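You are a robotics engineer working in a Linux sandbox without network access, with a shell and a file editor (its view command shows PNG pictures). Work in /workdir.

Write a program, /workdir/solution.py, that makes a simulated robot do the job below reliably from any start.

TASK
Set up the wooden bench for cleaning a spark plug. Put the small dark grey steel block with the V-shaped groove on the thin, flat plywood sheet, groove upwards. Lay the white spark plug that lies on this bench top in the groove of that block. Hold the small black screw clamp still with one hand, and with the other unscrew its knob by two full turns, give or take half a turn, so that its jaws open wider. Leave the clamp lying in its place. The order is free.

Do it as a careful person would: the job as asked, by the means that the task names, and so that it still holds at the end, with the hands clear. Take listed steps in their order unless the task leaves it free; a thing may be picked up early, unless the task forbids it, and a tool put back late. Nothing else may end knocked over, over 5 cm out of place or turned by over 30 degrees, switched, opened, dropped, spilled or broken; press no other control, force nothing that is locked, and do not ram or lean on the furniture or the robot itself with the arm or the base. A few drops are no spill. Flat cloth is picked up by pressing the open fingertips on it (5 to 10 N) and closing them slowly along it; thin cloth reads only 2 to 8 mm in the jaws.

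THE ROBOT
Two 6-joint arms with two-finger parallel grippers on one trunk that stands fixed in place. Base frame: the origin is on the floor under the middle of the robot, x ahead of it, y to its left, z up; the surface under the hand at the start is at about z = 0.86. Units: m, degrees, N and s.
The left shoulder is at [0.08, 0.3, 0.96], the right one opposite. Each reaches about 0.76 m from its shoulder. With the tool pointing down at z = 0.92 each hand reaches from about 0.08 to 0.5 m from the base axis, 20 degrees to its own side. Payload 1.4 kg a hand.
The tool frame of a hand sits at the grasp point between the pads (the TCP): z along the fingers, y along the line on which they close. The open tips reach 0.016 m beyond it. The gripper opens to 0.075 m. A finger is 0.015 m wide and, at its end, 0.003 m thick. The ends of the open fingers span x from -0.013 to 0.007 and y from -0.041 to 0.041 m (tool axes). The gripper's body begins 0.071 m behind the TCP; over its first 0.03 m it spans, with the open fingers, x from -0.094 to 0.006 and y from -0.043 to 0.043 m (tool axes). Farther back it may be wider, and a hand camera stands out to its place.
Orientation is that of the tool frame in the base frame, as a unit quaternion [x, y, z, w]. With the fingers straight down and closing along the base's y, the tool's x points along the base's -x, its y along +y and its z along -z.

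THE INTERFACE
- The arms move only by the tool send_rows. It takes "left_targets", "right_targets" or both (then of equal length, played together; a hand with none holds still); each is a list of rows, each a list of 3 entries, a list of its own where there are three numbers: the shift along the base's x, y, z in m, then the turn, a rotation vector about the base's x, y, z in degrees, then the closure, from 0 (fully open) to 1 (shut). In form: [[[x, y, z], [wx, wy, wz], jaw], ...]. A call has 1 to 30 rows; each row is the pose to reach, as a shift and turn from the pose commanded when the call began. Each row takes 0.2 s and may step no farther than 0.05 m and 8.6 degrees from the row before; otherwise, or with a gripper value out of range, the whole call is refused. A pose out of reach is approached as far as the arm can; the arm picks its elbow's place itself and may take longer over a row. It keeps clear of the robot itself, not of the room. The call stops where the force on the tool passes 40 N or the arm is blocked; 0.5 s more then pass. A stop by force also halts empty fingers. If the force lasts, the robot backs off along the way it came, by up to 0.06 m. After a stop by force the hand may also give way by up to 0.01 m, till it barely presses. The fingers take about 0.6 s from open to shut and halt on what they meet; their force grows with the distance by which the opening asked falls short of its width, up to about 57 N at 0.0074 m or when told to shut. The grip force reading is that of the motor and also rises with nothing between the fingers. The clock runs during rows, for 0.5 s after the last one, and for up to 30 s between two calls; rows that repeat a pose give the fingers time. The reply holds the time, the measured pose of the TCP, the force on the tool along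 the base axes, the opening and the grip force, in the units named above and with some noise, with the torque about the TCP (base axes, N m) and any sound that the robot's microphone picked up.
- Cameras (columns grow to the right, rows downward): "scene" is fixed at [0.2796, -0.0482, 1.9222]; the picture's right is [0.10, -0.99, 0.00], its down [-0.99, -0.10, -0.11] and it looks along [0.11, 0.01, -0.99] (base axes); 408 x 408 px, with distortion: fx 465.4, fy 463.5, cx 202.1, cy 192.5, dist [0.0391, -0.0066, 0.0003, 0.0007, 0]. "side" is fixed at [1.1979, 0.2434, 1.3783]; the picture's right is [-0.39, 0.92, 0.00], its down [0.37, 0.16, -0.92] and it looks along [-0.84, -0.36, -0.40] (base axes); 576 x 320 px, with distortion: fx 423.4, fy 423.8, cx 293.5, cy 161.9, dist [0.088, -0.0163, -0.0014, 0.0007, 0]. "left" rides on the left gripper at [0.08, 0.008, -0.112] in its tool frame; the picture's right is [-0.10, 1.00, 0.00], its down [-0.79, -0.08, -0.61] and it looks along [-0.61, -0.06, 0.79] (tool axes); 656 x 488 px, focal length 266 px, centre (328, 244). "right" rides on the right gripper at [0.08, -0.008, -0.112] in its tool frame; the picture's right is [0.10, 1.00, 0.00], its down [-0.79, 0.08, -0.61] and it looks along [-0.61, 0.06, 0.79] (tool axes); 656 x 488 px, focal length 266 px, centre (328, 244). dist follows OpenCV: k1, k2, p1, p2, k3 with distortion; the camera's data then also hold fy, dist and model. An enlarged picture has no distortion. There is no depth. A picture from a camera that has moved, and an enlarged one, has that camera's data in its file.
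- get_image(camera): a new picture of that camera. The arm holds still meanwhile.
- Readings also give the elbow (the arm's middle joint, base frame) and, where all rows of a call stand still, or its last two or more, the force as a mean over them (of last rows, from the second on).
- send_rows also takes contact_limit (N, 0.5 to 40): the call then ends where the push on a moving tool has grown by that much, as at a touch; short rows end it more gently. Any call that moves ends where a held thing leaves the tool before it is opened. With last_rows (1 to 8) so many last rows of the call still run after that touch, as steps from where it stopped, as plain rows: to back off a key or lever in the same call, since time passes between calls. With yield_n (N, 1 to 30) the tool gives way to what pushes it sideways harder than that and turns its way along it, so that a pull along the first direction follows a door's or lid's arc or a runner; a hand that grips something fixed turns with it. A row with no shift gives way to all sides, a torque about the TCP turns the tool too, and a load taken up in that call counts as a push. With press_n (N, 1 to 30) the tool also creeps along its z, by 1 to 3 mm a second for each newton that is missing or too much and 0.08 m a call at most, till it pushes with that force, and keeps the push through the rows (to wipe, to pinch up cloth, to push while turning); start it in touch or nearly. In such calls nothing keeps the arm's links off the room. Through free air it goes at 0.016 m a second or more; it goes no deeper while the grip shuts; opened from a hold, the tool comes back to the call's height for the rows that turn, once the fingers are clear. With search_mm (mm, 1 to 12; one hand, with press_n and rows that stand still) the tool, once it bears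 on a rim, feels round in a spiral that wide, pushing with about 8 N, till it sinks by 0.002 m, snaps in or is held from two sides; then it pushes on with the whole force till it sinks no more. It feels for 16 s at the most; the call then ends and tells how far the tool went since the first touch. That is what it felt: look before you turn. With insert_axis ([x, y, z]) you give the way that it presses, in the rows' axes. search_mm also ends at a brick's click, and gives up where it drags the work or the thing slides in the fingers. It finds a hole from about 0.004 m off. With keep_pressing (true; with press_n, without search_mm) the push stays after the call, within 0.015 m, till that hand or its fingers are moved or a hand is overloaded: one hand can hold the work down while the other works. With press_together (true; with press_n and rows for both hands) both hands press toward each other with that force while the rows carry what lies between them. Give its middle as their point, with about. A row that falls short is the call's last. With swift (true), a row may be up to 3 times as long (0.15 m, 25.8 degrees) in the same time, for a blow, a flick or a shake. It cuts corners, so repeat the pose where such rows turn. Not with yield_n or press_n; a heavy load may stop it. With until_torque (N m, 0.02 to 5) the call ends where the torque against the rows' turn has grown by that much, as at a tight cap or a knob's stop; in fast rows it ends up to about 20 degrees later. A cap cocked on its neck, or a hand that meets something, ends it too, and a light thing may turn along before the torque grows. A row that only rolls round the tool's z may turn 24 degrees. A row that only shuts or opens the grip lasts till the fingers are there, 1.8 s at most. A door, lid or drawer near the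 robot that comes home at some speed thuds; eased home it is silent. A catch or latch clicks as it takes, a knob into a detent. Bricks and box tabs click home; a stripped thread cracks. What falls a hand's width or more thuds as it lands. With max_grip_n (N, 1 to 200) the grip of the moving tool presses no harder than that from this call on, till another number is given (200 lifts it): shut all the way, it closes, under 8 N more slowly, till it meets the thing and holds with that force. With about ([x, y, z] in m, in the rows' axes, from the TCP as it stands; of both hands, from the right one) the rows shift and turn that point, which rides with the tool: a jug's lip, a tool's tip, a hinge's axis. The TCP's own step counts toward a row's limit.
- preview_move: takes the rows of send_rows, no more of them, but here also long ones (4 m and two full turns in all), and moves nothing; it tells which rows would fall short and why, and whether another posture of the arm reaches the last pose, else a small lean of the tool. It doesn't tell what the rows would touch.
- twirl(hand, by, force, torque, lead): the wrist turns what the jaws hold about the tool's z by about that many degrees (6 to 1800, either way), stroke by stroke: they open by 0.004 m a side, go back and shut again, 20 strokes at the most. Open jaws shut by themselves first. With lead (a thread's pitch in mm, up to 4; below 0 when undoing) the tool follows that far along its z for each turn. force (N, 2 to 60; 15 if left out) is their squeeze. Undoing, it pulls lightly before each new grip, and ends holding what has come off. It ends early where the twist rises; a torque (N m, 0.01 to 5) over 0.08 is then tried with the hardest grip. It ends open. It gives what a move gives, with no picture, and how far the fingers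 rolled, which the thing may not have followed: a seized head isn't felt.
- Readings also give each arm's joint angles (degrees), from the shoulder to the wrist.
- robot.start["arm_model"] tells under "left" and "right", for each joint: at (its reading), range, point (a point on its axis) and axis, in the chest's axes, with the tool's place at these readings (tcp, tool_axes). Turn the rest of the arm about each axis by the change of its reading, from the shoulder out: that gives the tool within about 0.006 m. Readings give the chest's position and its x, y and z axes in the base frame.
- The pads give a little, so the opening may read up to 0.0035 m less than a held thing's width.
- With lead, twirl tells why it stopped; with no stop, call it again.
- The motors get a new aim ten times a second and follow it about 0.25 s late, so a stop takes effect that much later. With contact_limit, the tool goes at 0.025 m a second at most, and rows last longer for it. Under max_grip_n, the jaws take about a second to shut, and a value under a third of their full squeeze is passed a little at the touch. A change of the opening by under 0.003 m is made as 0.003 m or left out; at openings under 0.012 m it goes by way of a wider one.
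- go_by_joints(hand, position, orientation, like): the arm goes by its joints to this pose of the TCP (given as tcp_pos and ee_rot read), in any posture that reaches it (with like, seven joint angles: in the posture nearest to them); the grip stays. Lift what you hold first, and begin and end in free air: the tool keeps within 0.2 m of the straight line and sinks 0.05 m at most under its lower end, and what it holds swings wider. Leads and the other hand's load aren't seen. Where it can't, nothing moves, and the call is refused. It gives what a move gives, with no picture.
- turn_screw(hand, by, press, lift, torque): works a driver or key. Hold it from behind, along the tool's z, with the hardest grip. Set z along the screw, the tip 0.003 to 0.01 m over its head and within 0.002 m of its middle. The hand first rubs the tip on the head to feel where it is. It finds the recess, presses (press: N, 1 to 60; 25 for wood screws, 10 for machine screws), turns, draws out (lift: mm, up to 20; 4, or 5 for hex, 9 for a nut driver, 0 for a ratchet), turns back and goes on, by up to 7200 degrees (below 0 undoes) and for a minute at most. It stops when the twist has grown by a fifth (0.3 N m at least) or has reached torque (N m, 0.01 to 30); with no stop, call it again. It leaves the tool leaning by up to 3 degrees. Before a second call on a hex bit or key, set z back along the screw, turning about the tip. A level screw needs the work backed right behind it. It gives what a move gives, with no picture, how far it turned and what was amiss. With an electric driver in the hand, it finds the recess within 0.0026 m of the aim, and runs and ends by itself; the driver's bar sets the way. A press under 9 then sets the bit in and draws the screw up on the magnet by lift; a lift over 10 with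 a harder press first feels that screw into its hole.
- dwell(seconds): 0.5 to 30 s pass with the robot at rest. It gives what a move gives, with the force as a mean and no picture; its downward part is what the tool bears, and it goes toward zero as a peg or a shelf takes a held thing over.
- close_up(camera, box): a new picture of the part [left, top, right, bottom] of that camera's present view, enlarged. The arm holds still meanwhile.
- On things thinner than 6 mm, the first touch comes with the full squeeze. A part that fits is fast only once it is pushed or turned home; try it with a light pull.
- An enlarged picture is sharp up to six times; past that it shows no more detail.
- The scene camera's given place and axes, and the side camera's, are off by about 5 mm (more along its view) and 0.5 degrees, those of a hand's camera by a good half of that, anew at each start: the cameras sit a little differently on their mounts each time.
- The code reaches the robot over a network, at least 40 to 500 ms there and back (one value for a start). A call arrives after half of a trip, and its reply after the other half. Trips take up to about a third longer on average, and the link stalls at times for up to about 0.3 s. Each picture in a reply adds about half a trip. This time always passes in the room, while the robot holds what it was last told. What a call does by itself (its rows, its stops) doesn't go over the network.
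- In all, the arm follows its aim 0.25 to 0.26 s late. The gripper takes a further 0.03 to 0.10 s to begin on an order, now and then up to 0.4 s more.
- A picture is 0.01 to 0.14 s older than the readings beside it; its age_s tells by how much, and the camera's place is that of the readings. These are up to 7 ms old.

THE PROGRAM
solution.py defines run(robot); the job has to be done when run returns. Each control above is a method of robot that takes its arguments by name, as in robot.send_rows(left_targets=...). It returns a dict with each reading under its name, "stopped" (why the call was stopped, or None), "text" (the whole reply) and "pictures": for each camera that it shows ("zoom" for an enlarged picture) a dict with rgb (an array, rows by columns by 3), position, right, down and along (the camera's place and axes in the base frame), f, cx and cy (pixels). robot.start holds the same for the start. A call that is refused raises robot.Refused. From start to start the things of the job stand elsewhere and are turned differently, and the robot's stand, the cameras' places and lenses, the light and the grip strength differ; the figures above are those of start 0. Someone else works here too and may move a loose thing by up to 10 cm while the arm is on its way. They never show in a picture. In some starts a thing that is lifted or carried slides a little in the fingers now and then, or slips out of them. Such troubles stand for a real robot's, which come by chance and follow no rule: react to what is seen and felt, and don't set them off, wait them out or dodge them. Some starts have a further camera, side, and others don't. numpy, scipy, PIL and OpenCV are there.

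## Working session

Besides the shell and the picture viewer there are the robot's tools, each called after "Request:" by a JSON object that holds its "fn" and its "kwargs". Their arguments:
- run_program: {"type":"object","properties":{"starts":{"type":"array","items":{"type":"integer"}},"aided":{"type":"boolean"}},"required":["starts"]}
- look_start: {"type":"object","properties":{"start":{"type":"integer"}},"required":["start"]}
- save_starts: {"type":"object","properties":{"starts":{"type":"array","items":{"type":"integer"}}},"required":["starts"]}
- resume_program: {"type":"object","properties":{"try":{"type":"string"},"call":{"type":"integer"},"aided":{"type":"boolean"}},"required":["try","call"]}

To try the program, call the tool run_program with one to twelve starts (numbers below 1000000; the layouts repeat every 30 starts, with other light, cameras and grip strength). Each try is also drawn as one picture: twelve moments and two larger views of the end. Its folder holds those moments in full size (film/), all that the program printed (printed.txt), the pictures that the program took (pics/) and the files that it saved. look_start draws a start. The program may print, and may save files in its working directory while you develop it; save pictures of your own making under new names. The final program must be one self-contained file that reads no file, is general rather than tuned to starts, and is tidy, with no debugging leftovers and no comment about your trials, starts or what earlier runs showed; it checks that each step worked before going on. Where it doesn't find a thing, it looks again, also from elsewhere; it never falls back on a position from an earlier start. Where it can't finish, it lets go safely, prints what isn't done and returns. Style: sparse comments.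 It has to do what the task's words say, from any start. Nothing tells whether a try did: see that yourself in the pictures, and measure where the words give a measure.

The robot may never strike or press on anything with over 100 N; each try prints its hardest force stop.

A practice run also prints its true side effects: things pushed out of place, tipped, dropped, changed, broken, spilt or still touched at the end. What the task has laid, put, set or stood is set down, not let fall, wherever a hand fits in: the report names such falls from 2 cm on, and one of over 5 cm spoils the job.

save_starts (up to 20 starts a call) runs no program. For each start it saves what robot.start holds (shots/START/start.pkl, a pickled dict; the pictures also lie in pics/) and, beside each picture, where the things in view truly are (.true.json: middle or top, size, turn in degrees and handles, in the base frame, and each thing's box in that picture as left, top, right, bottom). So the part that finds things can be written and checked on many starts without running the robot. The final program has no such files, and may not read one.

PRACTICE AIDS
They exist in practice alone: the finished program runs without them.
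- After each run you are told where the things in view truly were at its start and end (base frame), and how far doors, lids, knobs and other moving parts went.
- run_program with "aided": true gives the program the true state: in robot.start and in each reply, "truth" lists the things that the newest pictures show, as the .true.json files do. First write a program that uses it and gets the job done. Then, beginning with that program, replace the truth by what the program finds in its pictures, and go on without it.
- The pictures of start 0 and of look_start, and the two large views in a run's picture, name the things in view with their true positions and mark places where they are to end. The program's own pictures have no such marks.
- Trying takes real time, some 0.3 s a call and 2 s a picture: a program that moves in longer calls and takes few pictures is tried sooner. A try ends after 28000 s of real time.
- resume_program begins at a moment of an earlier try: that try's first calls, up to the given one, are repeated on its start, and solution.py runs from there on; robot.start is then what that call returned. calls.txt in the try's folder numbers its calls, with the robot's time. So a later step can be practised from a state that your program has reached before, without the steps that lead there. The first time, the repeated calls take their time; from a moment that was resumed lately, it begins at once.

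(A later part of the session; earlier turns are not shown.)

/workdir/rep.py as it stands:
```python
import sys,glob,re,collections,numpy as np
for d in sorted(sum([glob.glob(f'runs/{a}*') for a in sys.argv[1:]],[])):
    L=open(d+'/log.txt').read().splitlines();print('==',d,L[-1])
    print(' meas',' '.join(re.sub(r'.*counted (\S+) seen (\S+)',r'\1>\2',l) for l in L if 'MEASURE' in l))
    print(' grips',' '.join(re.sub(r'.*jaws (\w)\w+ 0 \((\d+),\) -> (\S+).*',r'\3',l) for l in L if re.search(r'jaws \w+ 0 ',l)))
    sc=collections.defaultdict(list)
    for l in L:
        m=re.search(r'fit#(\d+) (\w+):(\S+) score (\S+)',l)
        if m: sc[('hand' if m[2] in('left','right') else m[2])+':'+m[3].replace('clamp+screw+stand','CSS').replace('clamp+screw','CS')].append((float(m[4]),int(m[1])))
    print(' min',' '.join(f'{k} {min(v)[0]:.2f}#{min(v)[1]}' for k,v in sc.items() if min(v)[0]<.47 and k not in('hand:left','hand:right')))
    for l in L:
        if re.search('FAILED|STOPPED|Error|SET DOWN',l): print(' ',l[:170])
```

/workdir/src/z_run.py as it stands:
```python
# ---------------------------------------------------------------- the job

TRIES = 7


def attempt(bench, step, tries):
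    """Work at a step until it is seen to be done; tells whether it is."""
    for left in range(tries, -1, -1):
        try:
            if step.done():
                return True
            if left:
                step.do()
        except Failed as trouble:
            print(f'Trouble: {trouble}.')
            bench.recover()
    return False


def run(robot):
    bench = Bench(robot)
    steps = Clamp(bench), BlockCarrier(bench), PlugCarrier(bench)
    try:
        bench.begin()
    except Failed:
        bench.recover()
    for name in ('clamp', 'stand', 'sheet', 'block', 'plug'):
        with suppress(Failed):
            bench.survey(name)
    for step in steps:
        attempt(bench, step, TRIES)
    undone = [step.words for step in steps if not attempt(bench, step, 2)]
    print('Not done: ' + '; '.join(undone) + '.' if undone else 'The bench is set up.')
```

Request:
{"fn": "run_program", "kwargs": {"starts": [31,33,34,35,37,38,40,41]}}

```text
start 31: the program ran to its end; ended at 501 s after 227 calls; force stops 0; side effects: none; picture: runs/017_start31/film.png
truly, at the start (base frame, m): vee block middle [0.419, 0.125, 0.873], turned 99.0 degrees; plywood backing board middle [0.541, -0.22, 0.863], turned -113.0 degrees; spark plug middle [0.464, 0.048, 0.869], turned 120.0 degrees; small screw clamp middle [0.599, 0.045, 0.944], turned 180.0 degrees; small screw clamp knob middle [0.528, 0.072, 0.944], turned to 0.0 degrees (shut -2880.0, open 3360.0); drivers drawer middle [0.585, -0.46, 0.728], slid to 0.0 (shut 0.0, open 0.35); small screw clamp screw middle [0.585, 0.072, 0.944], slid to -0.0 (shut -0.024, open 0.028); salt block middle [0.6, 0.059, 0.897], turned -90.0 degrees; left batten screw middle [0.715, 0.24, 0.904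], slid to 0.0 (shut 0.0, open 0.02); steel parts dish middle [0.715, 0.42, 0.876], turned -90.0 degrees; middle batten screw middle [0.715, 0.17, 0.904], slid to 0.0 (shut 0.0, open 0.02); bits drawer middle [0.585, 0.05, 0.728], slid to 0.0 (shut 0.0, open 0.35); trimmer spares drawer middle [0.585, 0.56, 0.728], slid to 0.0 (shut 0.0, open 0.35); spliced cable piece middle [0.75, -0.38, 0.864], turned -87.0 degrees; right batten screw middle [0.715, 0.1, 0.884], slid to 0.02 (shut 0.0, open 0.02); heat gun trigger middle [0.75, -0.19, 0.992], slid to -0.0 (shut 0.0, open 0.007)
truly, at the end (base frame, m): vee block middle [0.495, -0.264, 0.879], turned 96.0 degrees; plywood backing board middle [0.541, -0.22, 0.863], turned -113.0 degrees; spark plug middle [0.5, -0.263, 0.895], turned 6.0 degrees; small screw clamp middle [0.604, 0.045, 0.944], turned 177.0 degrees; small screw clamp knob middle [0.528, 0.075, 0.944], turned to -727.3 degrees (shut -2880.0, open 3360.0)
truly, parts that move: small screw clamp knob turns from -2880 (shut) to 3360 (open) degrees: 0 at the start, -727.3 to 0.3 on the way, -727.3 at the end; drivers drawer slides from 0 (shut) to 350 (open) mm: 0 at the start, 0 to 0 on the way, 0 at the end; small screw clamp screw slides from -24 (shut) to 28 (open) mm: -0 at the start, -6.1 to -0 on the way, -6.1 at the end; left batten screw slides from 0 (shut) to 20 (open) mm: 0 at the start, 0 to 0 on the way, 0 at the end; middle batten screw slides from 0 (shut) to 20 (open) mm: 0 at the start, 0 to 0 on the way, 0 at the end; bits drawer slides from 0 (shut) to 350 (open) mm: 0 at the start, 0 to 0 on the way, 0 at the end; trimmer spares drawer slides from 0 (shut) to 350 (open) mm: 0 at the start, 0 to 0 on the way, 0 at the end; right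 batten screw slides from 0 (shut) to 20 (open) mm: 20 at the start, 20 to 20 on the way, 20 at the end
The bench is set up.

start 33: the program ran to its end; ended at 611 s after 420 calls; force stops 0; side effects: none; picture: runs/017_start33/film.png
truly, at the start (base frame, m): vee block middle [0.472, 0.171, 0.873], turned -95.0 degrees; plywood backing board middle [0.575, -0.18, 0.863], turned -92.0 degrees; spark plug middle [0.448, 0.32, 0.869], turned 168.0 degrees; small screw clamp middle [0.599, 0.145, 0.944], turned 180.0 degrees; small screw clamp knob middle [0.528, 0.172, 0.944], turned to 0.0 degrees (shut -2880.0, open 3360.0); small screw clamp screw middle [0.585, 0.172, 0.944], slid to -0.0 (shut -0.024, open 0.028); salt block middle [0.6, 0.159, 0.897], turned -90.0 degrees; drivers drawer middle [0.585, -0.36, 0.728], slid to 0.0 (shut 0.0, open 0.35); bits drawer middle [0.585, 0.15, 0.728], slid to 0.0 (shut 0.0, open 0.35); middle batten screw middle [0.715, 0.27, 0.904], slid to 0.0 (shut 0.0, open 0.02); left batten screw middle [0.715, 0.34, 0.904], slid to 0.0 (shut 0.0, open 0.02); right batten screw middle [0.715, 0.2, 0.884], slid to 0.02 (shut 0.0, open 0.02); spliced cable piece middle [0.75, -0.28, 0.864], turned -87.0 degrees; steel parts dish middle [0.715, 0.52, 0.876], turned -90.0 degrees; spliced cable piece middle [0.79, -0.28, 0.864], turned -87.0 degrees; pack H release button middle [0.732, -0.087, 0.881], slid to -0.0 (shut 0.0, open 0.003)
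truly, at the end (base frame, m): vee block middle [0.472, 0.171, 0.873], turned -95.0 degrees; plywood backing board middle [0.575, -0.18, 0.863], turned -92.0 degrees; spark plug middle [0.448, 0.32, 0.869], turned 168.0 degrees; small screw clamp middle [0.603, 0.145, 0.944], turned 178.0 degrees; small screw clamp knob middle [0.527, 0.175, 0.944], turned to -724.9 degrees (shut -2880.0, open 3360.0)
truly, parts that move: small screw clamp knob turns from -2880 (shut) to 3360 (open) degrees: 0 at the start, -725.1 to 0 on the way, -724.9 at the end; small screw clamp screw slides from -24 (shut) to 28 (open) mm: -0 at the start, -6 to -0 on the way, -6 at the end; drivers drawer slides from 0 (shut) to 350 (open) mm: 0 at the start, 0 to 0 on the way, 0 at the end; bits drawer slides from 0 (shut) to 350 (open) mm: 0 at the start, 0 to 0 on the way, 0 at the end; middle batten screw slides from 0 (shut) to 20 (open) mm: 0 at the start, 0 to 0 on the way, 0 at the end; left batten screw slides from 0 (shut) to 20 (open) mm: 0 at the start, 0 to 0 on the way, 0 at the end; right batten screw slides from 0 (shut) to 20 (open) mm: 20 at the start, 20 to 20 on the way, 20 at the end; pack H release button slides from 0 (shut) to 3 (open) mm: -0 at the start, -0 to -0 on the way, -0 at the end
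Trouble: the block is not where it was.
Trouble: the block is not where it was.
Trouble: the block is not where it was.
Trouble: the block is not where it was.
Trouble: the block is not where it was.
Trouble: the block is not where it was.
Trouble: the block is not where it was.
Trouble: the block is not where it was.
Trouble: the block is not where it was.
Trouble: the block is not where it was.
Not done: the plug does not lie in the groove.

start 34: the program ran to its end; ended at 464 s after 206 calls; force stops 0; side effects: none; picture: runs/017_start34/film.png
truly, at the start (base frame, m): vee block middle [0.449, 0.107, 0.873], turned -167.0 degrees; plywood backing board middle [0.527, -0.078, 0.863], turned -11.0 degrees; spark plug middle [0.472, 0.284, 0.869], turned -117.0 degrees; small screw clamp middle [0.599, 0.095, 0.944], turned 180.0 degrees; small screw clamp knob middle [0.528, 0.122, 0.944], turned to 0.0 degrees (shut -2880.0, open 3360.0); small screw clamp screw middle [0.585, 0.122, 0.944], slid to -0.0 (shut -0.024, open 0.028); drivers drawer middle [0.585, -0.41, 0.728], slid to 0.0 (shut 0.0, open 0.35); salt block middle [0.6, 0.109, 0.897], turned -90.0 degrees; bits drawer middle [0.585, 0.1, 0.728], slid to 0.0 (shut 0.0, open 0.35); left batten screw middle [0.715, 0.29, 0.904], slid to 0.0 (shut 0.0, open 0.02); middle batten screw middle [0.715, 0.22, 0.904], slid to 0.0 (shut 0.0, open 0.02); right batten screw middle [0.715, 0.15, 0.884], slid to 0.02 (shut 0.0, open 0.02); spliced cable piece middle [0.75, -0.33, 0.864], turned -87.0 degrees; steel parts dish middle [0.715, 0.47, 0.876], turned -90.0 degrees; pack H release button middle [0.732, -0.137, 0.881], slid to -0.0 (shut 0.0, open 0.003); trimmer spares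 drawer middle [0.585, 0.61, 0.728], slid to 0.0 (shut 0.0, open 0.35)
truly, at the end (base frame, m): vee block middle [0.437, 0.0, 0.879], turned -120.0 degrees; plywood backing board middle [0.527, -0.078, 0.863], turned -11.0 degrees; spark plug middle [0.435, 0.0, 0.894], turned 150.0 degrees; small screw clamp middle [0.6, 0.096, 0.944], turned 178.0 degrees; small screw clamp knob middle [0.524, 0.125, 0.944], turned to -708.0 degrees (shut -2880.0, open 3360.0)
truly, parts that move: small screw clamp knob turns from -2880 (shut) to 3360 (open) degrees: 0 at the start, -708 to 0 on the way, -708 at the end; small screw clamp screw slides from -24 (shut) to 28 (open) mm: -0 at the start, -5.9 to -0 on the way, -5.9 at the end; drivers drawer slides from 0 (shut) to 350 (open) mm: 0 at the start, 0 to 0 on the way, 0 at the end; bits drawer slides from 0 (shut) to 350 (open) mm: 0 at the start, 0 to 0 on the way, 0 at the end; left batten screw slides from 0 (shut) to 20 (open) mm: 0 at the start, 0 to 0 on the way, 0 at the end; middle batten screw slides from 0 (shut) to 20 (open) mm: 0 at the start, 0 to 0 on the way, 0 at the end; right batten screw slides from 0 (shut) to 20 (open) mm: 20 at the start, 20 to 20 on the way, 20 at the end; pack H release button slides from 0 (shut) to 3 (open) mm: -0 at the start, -0 to -0 on the way, -0 at the end
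The bench is set up.

start 35: the program ran to its end; ended at 571 s after 262 calls; force stops 0; side effects: none; picture: runs/017_start35/film.png
truly, at the start (base frame, m): vee block middle [0.483, 0.112, 0.873], turned 168.0 degrees; plywood backing board middle [0.532, -0.246, 0.863], turned 47.0 degrees; spark plug middle [0.471, 0.35, 0.869], turned 60.0 degrees; small screw clamp middle [0.599, 0.095, 0.944], turned 180.0 degrees; small screw clamp knob middle [0.528, 0.122, 0.944], turned to 0.0 degrees (shut -2880.0, open 3360.0); small screw clamp screw middle [0.585, 0.122, 0.944], slid to -0.0 (shut -0.024, open 0.028); drivers drawer middle [0.585, -0.41, 0.728], slid to 0.0 (shut 0.0, open 0.35); salt block middle [0.6, 0.109, 0.897], turned -90.0 degrees; left batten screw middle [0.715, 0.29, 0.904], slid to 0.0 (shut 0.0, open 0.02); bits drawer middle [0.585, 0.1, 0.728], slid to 0.0 (shut 0.0, open 0.35); middle batten screw middle [0.715, 0.22, 0.904], slid to 0.0 (shut 0.0, open 0.02); spliced cable piece middle [0.75, -0.33, 0.864], turned -87.0 degrees; right batten screw middle [0.715, 0.15, 0.884], slid to 0.02 (shut 0.0, open 0.02); steel parts dish middle [0.715, 0.47, 0.876], turned -90.0 degrees; pack H release button middle [0.732, -0.137, 0.881], slid to -0.0 (shut 0.0, open 0.003); spliced cable piece middle [0.79, -0.33, 0.864], turned -87.0 degrees
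truly, at the end (base frame, m): vee block middle [0.5, -0.247, 0.879], turned 97.0 degrees; plywood backing board middle [0.532, -0.246, 0.863], turned 47.0 degrees; spark plug middle [0.503, -0.245, 0.894], turned 9.0 degrees; small screw clamp middle [0.601, 0.09, 0.944], turned 176.0 degrees; small screw clamp knob middle [0.526, 0.122, 0.944], turned to -708.7 degrees (shut -2880.0, open 3360.0)
truly, parts that move: small screw clamp knob turns from -2880 (shut) to 3360 (open) degrees: 0 at the start, -708.7 to 0 on the way, -708.7 at the end; small screw clamp screw slides from -24 (shut) to 28 (open) mm: -0 at the start, -5.9 to -0 on the way, -5.9 at the end; drivers drawer slides from 0 (shut) to 350 (open) mm: 0 at the start, 0 to 0 on the way, 0 at the end; left batten screw slides from 0 (shut) to 20 (open) mm: 0 at the start, 0 to 0 on the way, 0 at the end; bits drawer slides from 0 (shut) to 350 (open) mm: 0 at the start, 0 to 0 on the way, 0 at the end; middle batten screw slides from 0 (shut) to 20 (open) mm: 0 at the start, 0 to 0 on the way, 0 at the end; right batten screw slides from 0 (shut) to 20 (open) mm: 20 at the start, 20 to 20 on the way, 20 at the end; pack H release button slides from 0 (shut) to 3 (open) mm: -0 at the start, -0 to -0 on the way, -0 at the end
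Trouble: no hand can bring the block to its place.
The bench is set up.

start 37: the program ran to its end; ended at 523 s after 228 calls; force stops 0; side effects: none; picture: runs/017_start37/film.png
truly, at the start (base frame, m): vee block middle [0.374, 0.043, 0.873], turned 84.0 degrees; plywood backing board middle [0.468, -0.186, 0.863], turned -86.0 degrees; spark plug middle [0.463, 0.29, 0.869], turned -91.0 degrees; small screw clamp middle [0.549, 0.045, 0.944], turned 180.0 degrees; small screw clamp knob middle [0.478, 0.072, 0.944], turned to 0.0 degrees (shut -2880.0, open 3360.0); drivers drawer middle [0.535, -0.46, 0.728], slid to 0.0 (shut 0.0, open 0.35); small screw clamp screw middle [0.535, 0.072, 0.944], slid to -0.0 (shut -0.024, open 0.028); left batten screw middle [0.665, 0.24, 0.904], slid to 0.0 (shut 0.0, open 0.02); salt block middle [0.55, 0.059, 0.897], turned -90.0 degrees; steel parts dish middle [0.665, 0.42, 0.876], turned -90.0 degrees; middle batten screw middle [0.665, 0.17, 0.904], slid to 0.0 (shut 0.0, open 0.02); pack H release button middle [0.682, -0.187, 0.881], slid to -0.0 (shut 0.0, open 0.003); spliced cable piece middle [0.7, -0.38, 0.864], turned -87.0 degrees; bits drawer middle [0.535, 0.05, 0.728], slid to 0.0 (shut 0.0, open 0.35); trimmer spares drawer middle [0.535, 0.56, 0.728], slid to 0.0 (shut 0.0, open 0.35); right batten screw middle [0.665, 0.1, 0.884], slid to 0.02 (shut 0.0, open 0.02)
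truly, at the end (base frame, m): vee block middle [0.399, -0.093, 0.879], turned 144.0 degrees; plywood backing board middle [0.468, -0.186, 0.863], turned -86.0 degrees; spark plug middle [0.397, -0.098, 0.894], turned -126.0 degrees; small screw clamp middle [0.551, 0.046, 0.944], turned 178.0 degrees; small screw clamp knob middle [0.474, 0.075, 0.944], turned to -737.0 degrees (shut -2880.0, open 3360.0); trimmer spares drawer middle [0.535, 0.56, 0.728], slid to 0.0 (shut 0.0, open 0.35)
truly, parts that move: small screw clamp knob turns from -2880 (shut) to 3360 (open) degrees: 0 at the start, -737 to 0 on the way, -737 at the end; drivers drawer slides from 0 (shut) to 350 (open) mm: 0 at the start, 0 to 0 on the way, 0 at the end; small screw clamp screw slides from -24 (shut) to 28 (open) mm: -0 at the start, -6.1 to -0 on the way, -6.1 at the end; left batten screw slides from 0 (shut) to 20 (open) mm: 0 at the start, 0 to 0 on the way, 0 at the end; middle batten screw slides from 0 (shut) to 20 (open) mm: 0 at the start, 0 to 0 on the way, 0 at the end; pack H release button slides from 0 (shut) to 3 (open) mm: -0 at the start, -0 to -0 on the way, -0 at the end; bits drawer slides from 0 (shut) to 350 (open) mm: 0 at the start, 0 to 0 on the way, 0 at the end; trimmer spares drawer slides from 0 (shut) to 350 (open) mm: 0 at the start, 0 to 0 on the way, 0 at the end
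The bench is set up.

start 38: the program ran to its end; ended at 520 s after 247 calls; force stops 0; side effects: none; picture: runs/017_start38/film.png
truly, at the start (base frame, m): vee block middle [0.563, 0.041, 0.873], turned 68.0 degrees; plywood backing board middle [0.528, -0.169, 0.863], turned -76.0 degrees; spark plug middle [0.558, 0.351, 0.869], turned 41.0 degrees; small screw clamp middle [0.599, 0.145, 0.944], turned 180.0 degrees; small screw clamp knob middle [0.528, 0.172, 0.944], turned to 0.0 degrees (shut -2880.0, open 3360.0); small screw clamp screw middle [0.585, 0.172, 0.944], slid to -0.0 (shut -0.024, open 0.028); salt block middle [0.6, 0.159, 0.897], turned -90.0 degrees; drivers drawer middle [0.585, -0.36, 0.728], slid to 0.0 (shut 0.0, open 0.35); bits drawer middle [0.585, 0.15, 0.728], slid to 0.0 (shut 0.0, open 0.35); middle batten screw middle [0.715, 0.27, 0.904], slid to 0.0 (shut 0.0, open 0.02); left batten screw middle [0.715, 0.34, 0.904], slid to 0.0 (shut 0.0, open 0.02); right batten screw middle [0.715, 0.2, 0.884], slid to 0.02 (shut 0.0, open 0.02); spliced cable piece middle [0.75, -0.28, 0.864], turned -87.0 degrees; steel parts dish middle [0.715, 0.52, 0.876], turned -90.0 degrees; spliced cable piece middle [0.79, -0.28, 0.864], turned -87.0 degrees; pack J release button middle [0.762, -0.452, 0.881], slid to -0.0 (shut 0.0, open 0.003)
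truly, at the end (base frame, m): vee block middle [0.529, -0.107, 0.879], turned 54.0 degrees; plywood backing board middle [0.528, -0.169, 0.863], turned -76.0 degrees; spark plug middle [0.541, -0.115, 0.895], turned -45.0 degrees; small screw clamp middle [0.599, 0.144, 0.944], turned 177.0 degrees; small screw clamp knob middle [0.524, 0.175, 0.944], turned to -718.1 degrees (shut -2880.0, open 3360.0)
truly, parts that move: small screw clamp knob turns from -2880 (shut) to 3360 (open) degrees: 0 at the start, -718.1 to 0 on the way, -718.1 at the end; small screw clamp screw slides from -24 (shut) to 28 (open) mm: -0 at the start, -6 to -0 on the way, -6 at the end; drivers drawer slides from 0 (shut) to 350 (open) mm: 0 at the start, 0 to 0 on the way, 0 at the end; bits drawer slides from 0 (shut) to 350 (open) mm: 0 at the start, 0 to 0 on the way, 0 at the end; middle batten screw slides from 0 (shut) to 20 (open) mm: 0 at the start, 0 to 0 on the way, 0 at the end; left batten screw slides from 0 (shut) to 20 (open) mm: 0 at the start, 0 to 0 on the way, 0 at the end; right batten screw slides from 0 (shut) to 20 (open) mm: 20 at the start, 20 to 20 on the way, 20 at the end; pack J release button slides from 0 (shut) to 3 (open) mm: -0 at the start, -0 to -0 on the way, -0 at the end
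Trouble: the block is not where it was.
The bench is set up.

start 40: the program ran to its end; ended at 498 s after 219 calls; force stops 0; side effects: none; picture: runs/017_start40/film.png
truly, at the start (base frame, m): vee block middle [0.436, 0.004, 0.873], turned 48.0 degrees; plywood backing board middle [0.527, -0.32, 0.863], turned 80.0 degrees; spark plug middle [0.432, 0.26, 0.869], turned -173.0 degrees; small screw clamp middle [0.599, 0.045, 0.944], turned 180.0 degrees; small screw clamp knob middle [0.528, 0.072, 0.944], turned to 0.0 degrees (shut -2880.0, open 3360.0); drivers drawer middle [0.585, -0.46, 0.728], slid to 0.0 (shut 0.0, open 0.35); pack H release button middle [0.732, -0.187, 0.881], slid to -0.0 (shut 0.0, open 0.003); spliced cable piece middle [0.75, -0.38, 0.864], turned -87.0 degrees; small screw clamp screw middle [0.585, 0.072, 0.944], slid to -0.0 (shut -0.024, open 0.028); salt block middle [0.6, 0.059, 0.897], turned -90.0 degrees; heat gun trigger middle [0.75, -0.19, 0.992], slid to -0.0 (shut 0.0, open 0.007); drill battery pack middle [0.78, -0.195, 0.885], turned -10.0 degrees; spliced cable piece middle [0.79, -0.38, 0.864], turned -87.0 degrees; bits drawer middle [0.585, 0.05, 0.728], slid to 0.0 (shut 0.0, open 0.35); heat gun middle [0.755, -0.191, 0.99], turned -10.0 degrees; trimmer spares drawer middle [0.585, 0.56, 0.728], slid to 0.0 (shut 0.0, open 0.35)
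truly, at the end (base frame, m): vee block middle [0.519, -0.261, 0.879], turned 50.0 degrees; plywood backing board middle [0.527, -0.32, 0.863], turned 80.0 degrees; spark plug middle [0.516, -0.26, 0.895], turned 135.0 degrees; small screw clamp middle [0.602, 0.045, 0.944], turned 179.0 degrees; small screw clamp knob middle [0.525, 0.074, 0.944], turned to -722.4 degrees (shut -2880.0, open 3360.0)
truly, parts that move: small screw clamp knob turns from -2880 (shut) to 3360 (open) degrees: 0 at the start, -722.5 to 0 on the way, -722.4 at the end; drivers drawer slides from 0 (shut) to 350 (open) mm: 0 at the start, 0 to 0 on the way, 0 at the end; pack H release button slides from 0 (shut) to 3 (open) mm: -0 at the start, -0 to -0 on the way, -0 at the end; small screw clamp screw slides from -24 (shut) to 28 (open) mm: -0 at the start, -6 to -0 on the way, -6 at the end; heat gun trigger slides from 0 (shut) to 7 (open) mm: -0 at the start, -0 to -0 on the way, -0 at the end; bits drawer slides from 0 (shut) to 350 (open) mm: 0 at the start, 0 to 0 on the way, 0 at the end; trimmer spares drawer slides from 0 (shut) to 350 (open) mm: 0 at the start, 0 to 0 on the way, 0 at the end; pack J release button slides from 0 (shut) to 3 (open) mm: -0 at the start, -0 to -0 on the way, -0 at the end
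The bench is set up.

start 41: the program ran to its end; ended at 498 s after 239 calls; force stops 0; side effects: none; picture: runs/017_start41/film.png
truly, at the start (base frame, m): vee block middle [0.528, 0.088, 0.873], turned -67.0 degrees; plywood backing board middle [0.608, -0.154, 0.863], turned 87.0 degrees; spark plug middle [0.561, 0.246, 0.869], turned 145.0 degrees; small screw clamp middle [0.649, 0.045, 0.944], turned 180.0 degrees; small screw clamp knob middle [0.578, 0.072, 0.944], turned to 0.0 degrees (shut -2880.0, open 3360.0); drivers drawer middle [0.635, -0.46, 0.728], slid to 0.0 (shut 0.0, open 0.35); small screw clamp screw middle [0.635, 0.072, 0.944], slid to -0.0 (shut -0.024, open 0.028); salt block middle [0.65, 0.059, 0.897], turned -90.0 degrees; left batten screw middle [0.765, 0.24, 0.904], slid to 0.0 (shut 0.0, open 0.02); bits drawer middle [0.635, 0.05, 0.728], slid to 0.0 (shut 0.0, open 0.35); trimmer spares drawer middle [0.635, 0.56, 0.728], slid to 0.0 (shut 0.0, open 0.35); middle batten screw middle [0.765, 0.17, 0.904], slid to 0.0 (shut 0.0, open 0.02); pack H release button middle [0.782, -0.187, 0.881], slid to -0.0 (shut 0.0, open 0.003); spliced cable piece middle [0.8, -0.38, 0.864], turned -87.0 degrees; right batten screw middle [0.765, 0.1, 0.884], slid to 0.02 (shut 0.0, open 0.02); drill battery pack middle [0.83, -0.195, 0.885], turned -10.0 degrees
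truly, at the end (base frame, m): vee block middle [0.556, -0.053, 0.879], turned -103.0 degrees; plywood backing board middle [0.608, -0.154, 0.863], turned 87.0 degrees; spark plug middle [0.56, -0.053, 0.894], turned 167.0 degrees; small screw clamp middle [0.651, 0.046, 0.944], turned 179.0 degrees; small screw clamp knob middle [0.574, 0.074, 0.944], turned to -714.7 degrees (shut -2880.0, open 3360.0)
truly, parts that move: small screw clamp knob turns from -2880 (shut) to 3360 (open) degrees: 0 at the start, -714.7 to 0 on the way, -714.7 at the end; drivers drawer slides from 0 (shut) to 350 (open) mm: 0 at the start, 0 to 0 on the way, 0 at the end; small screw clamp screw slides from -24 (shut) to 28 (open) mm: -0 at the start, -6 to -0 on the way, -6 at the end; left batten screw slides from 0 (shut) to 20 (open) mm: 0 at the start, 0 to 0 on the way, 0 at the end; bits drawer slides from 0 (shut) to 350 (open) mm: 0 at the start, 0 to 0 on the way, 0 at the end; trimmer spares drawer slides from 0 (shut) to 350 (open) mm: 0 at the start, 0 to 0 on the way, 0 at the end; middle batten screw slides from 0 (shut) to 20 (open) mm: 0 at the start, 0 to 0 on the way, 0 at the end; pack H release button slides from 0 (shut) to 3 (open) mm: -0 at the start, -0 to -0 on the way, -0 at the end
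Trouble: the left arm was stopped: stopped in row 5 (left hand): the held thing left the tool; the commanded pose is now the measured one.
Trouble: the left arm was stopped: stopped in row 6 (left hand): the held thing left the tool; the commanded pose is now the measured one.
The bench is set up.
```

```bash
cd /workdir; python rep.py 017 | grep -v "^ grips" | cut -c1-175 | awk '!(/FAILED/ && seen[$3$4$5$6$7]++ > 3)'; grep -E "find|cand" runs/017_start33/log.txt | head -8 | cut -c1-200
```

```text
== runs/017_start31 [227 t495] cpu 37.630162379
 meas 0.00>0.00 3.30>2.92 6.00>5.91 5.91>5.90 5.90>5.95
 min scene:plug 0.46#47 hand:block 0.37#33 hand:plug 0.36#44
  [179 t415] SET DOWN block (504.4,-263.7,866.1 h6.3 t0.2) in hand [-0.12  0.12 -0.31] [0.21 0.34 0.  ] width 0.0218
  [209 t474] SET DOWN plug (495.4,-263.6,894.0 h6.2 t14.7) in hand [0.45 0.2  0.19] [0.5  2.75 0.77] width 0.0176
== runs/017_start33 [420 t604] cpu 123.555890183
 meas 0.00>0.00 3.30>3.15 6.00>5.93 5.93>5.94 5.94>6.02
 min scene:stand 0.25#5 scene:block 0.01#31 side:block 0.31#90 hand:block 0.06#46
  [203 t374] FAILED the block is not where it was
  [221 t395] FAILED the block is not where it was
  [240 t416] FAILED the block is not where it was
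  [258 t438] FAILED the block is not where it was
== runs/017_start34 [206 t458] cpu 34.967086513
 meas 0.00>0.00 3.30>3.19 6.00>5.91 5.91>5.88 5.88>5.90
 min hand:block 0.45#28
  [161 t380] SET DOWN block (438.7,4.0,866.1 h149.7 t0.1) in hand [-7.31 -0.17  5.59] [-0.14 -2.45  0.65] width 0.022
  [190 t440] SET DOWN plug (439.2,3.3,895.1 h149.5 t0.6) in hand [-0.34 -0.11 -0.83] [-0.4  -0.05 -0.36] width 0.02
== runs/017_start35 [262 t564] cpu 58.683450341
 meas 0.00>0.00 3.30>3.22 6.00>5.73 5.73>5.82 5.82>5.86
 min scene:block 0.19#7 hand:block 0.41#34 hand:plug 0.42#63
  [149 t339] FAILED no hand can bring the block to its place
  [166 t386] SET DOWN block (463.5,-80.0,860.0 h30.0 t0.0) in hand [-1.53  0.02 -0.83] [ 0.05 -0.3   0.16] width 0.0499
  [193 t439] SET DOWN block (493.7,-258.3,865.8 h6.7 t0.1) in hand [-3.52  0.04  1.55] [ 0.01 -2.81 -0.46] width 0.022
  [217 t491] SET DOWN plug (463.3,-40.0,869.0 h0.0 t0.0) in hand [ 1.87  0.11 -2.  ] [0.55 1.14 0.29] width 0.0198
  [246 t548] SET DOWN plug (484.6,-258.6,893.6 h6.2 t0.5) in hand [-0.    0.08 -1.48] [-0.81  2.81  0.13] width 0.0201
== runs/017_start37 [228 t516] cpu 38.518422514
 meas 0.00>0.00 3.30>2.89 6.00>5.99 5.99>6.24 6.24>6.23
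 min 
  [184 t438] SET DOWN block (406.9,-96.7,865.8 h-126.4 t0.4) in hand [-3.16  0.37  4.24] [ 0.11 -1.44  0.18] width 0.022
  [211 t496] SET DOWN plug (409.0,-95.9,894.2 h-126.9 t15.1) in hand [-0.41 -0.23  0.62] [-0.06 -1.03 -0.05] width 0.0201
== runs/017_start38 [247 t509] cpu 43.022795912
 meas 0.00>0.00 3.30>3.16 6.00>5.93 5.93>5.65 5.65>5.53
 min scene:block 0.10#30 scene:plug 0.42#54 hand:block 0.02#28
  [186 t414] SET DOWN block (526.4,-108.6,866.1 h144.1 t0.2) in hand [-2.58 -0.03  2.55] [ 1.28 -0.74  0.09] width 0.0218
  [224 t486] SET DOWN plug (520.4,-105.6,895.2 h-35.9 t0.6) in hand [ 5.25 -0.2  -3.6 ] [1.29 4.14 0.74] width 0.0201
== runs/017_start40 [219 t492] cpu 42.581345085
 meas 0.00>0.00 3.30>3.07 6.00>6.00 6.00>6.07 6.07>6.03
 min 
  [156 t374] SET DOWN block (515.7,-260.9,865.9 h140.2 t0.1) in hand [-1.25  0.06 -4.44] [-0.29 -0.84 -0.01] width 0.0499
  [177 t420] SET DOWN plug (439.4,0.0,869.0 h180.0 t0.0) in hand [-2.29 -0.07  0.08] [-0.28 -0.22  0.16] width 0.0201
  [202 t474] SET DOWN plug (521.4,-265.7,894.0 h140.3 t0.4) in hand [1.74 0.07 0.29] [-0.01 -0.   -0.06] width 0.02
== runs/017_start41 [239 t493] cpu 41.970480422
 meas 0.00>0.00 3.30>3.08 6.00>5.92 5.92>6.00 6.00>6.05
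 min scene:block 0.46#26 hand:block 0.37#36
  [144 t330] STOPPED stopped in row 5 (left hand): the held thing left the tool; the commanded pose is now the measured one
  [144 t330] FAILED the left arm was stopped: stopped in row 5 (left hand): the held thing left the tool; the commanded pose is now the measured one
  [169 t375] SET DOWN block (554.7,-53.8,866.0 h-13.1 t0.1) in hand [-1.56  0.03  0.62] [-0.13  0.47 -0.01] width 0.0218
  [195 t424] STOPPED stopped in row 6 (left hand): the held thing left the tool; the commanded pose is now the measured one
  [195 t424] FAILED the left arm was stopped: stopped in row 6 (left hand): the held thing left the tool; the commanded pose is now the measured one
  [219 t469] SET DOWN plug (559.4,-55.0,894.4 h167.2 t0.5) in hand [ 0.66 -0.05 -0.9 ] [0.12 0.18 0.03] width 0.0198
[5 t11]   cand clamp 0.44(602.0,138.0,944.0 h0.0 t0.0) 0.25(618.0,136.0,944.0 h-8.0 t0.0) 0.23(796.0,-126.0,944.0 h-4.0 t0.0)
[6 t11] find clamp scene True (599.5,143.7,944.0 h-0.1 t0.0) 1.5s
[7 t11]   cand stand 0.29(599.5,158.7,860.0 h176.0 t0.0) 0.24(596.5,134.7,860.0 h156.0 t0.0) 0.22(548.5,194.7,860.0 h108.0 t0.0)
[9 t11] find stand scene True (600.8,157.8,860.0 h179.8 t0.0) 0.5s
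[10 t11]   cand sheet 0.59(573.5,-180.0,860.0 h88.5 t0.0) 0.34(573.5,-148.5,860.0 h88.5 t0.0) 0.30(612.0,-222.0,860.0 h178.5 t0.0)
[11 t11]   cand sheet 0.24(402.0,153.5,860.0 h0.0 t0.0) 0.24(363.5,122.0,860.0 h91.5 t0.0) 0.23(398.5,69.5,860.0 h66.0 t0.0)
[12 t11] find sheet scene True (572.2,-181.3,860.0 h88.0 t0.1) 0.7s
[13 t11]   cand block 0.24(389.0,-172.5,860.0 h82.5 t0.0) 0.19(389.0,-113.5,860.0 h82.5 t0.0) 0.13(377.0,-91.0,860.0 h157.5 t0.0)
```

```bash
cd /workdir && ls && wc -l src/*.py && cat build.sh && ls runs | tail -20
```

```text
__pycache__
build.sh
cal.pkl
dev.py
dev_tail.py
exp_main.py
exp_settle.py
kin.py
lst.py
ortho.py
pics
rect.py
rep.py
runs
sheet.py
shots
solution.py
src
start0
t1.py
t10.py
t11.py
t12.py
t13.py
t14.py
t15.py
t2.py
t3.py
t4.py
t5.py
t6.py
t7.py
t8.py
t9.py
v
   94 src/a_geom.py
  117 src/b_shapes.py
  240 src/c_vision.py
   76 src/d_chain.py
  158 src/e_belief.py
  119 src/f_room.py
  112 src/g_arm.py
  161 src/h_eyes.py
  107 src/i_bench.py
  123 src/j_clamp.py
  135 src/k_plan.py
  154 src/l_carry.py
   33 src/z_run.py
 1629 total
#!/bin/bash
# build.sh [main file] : development build
cd /workdir; cat src/[a-y]_*.py ${1:-src/z_run.py} dev_tail.py > solution.py; python -m py_compile solution.py
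009_start5
009_start6
010_start9
011_start9
012_start2
013_start2
014_start0
015_start13
015_start2
016_start0
016_start13
016_start6
017_start31
017_start33
017_start34
017_start35
017_start37
017_start38
017_start40
017_start41
```

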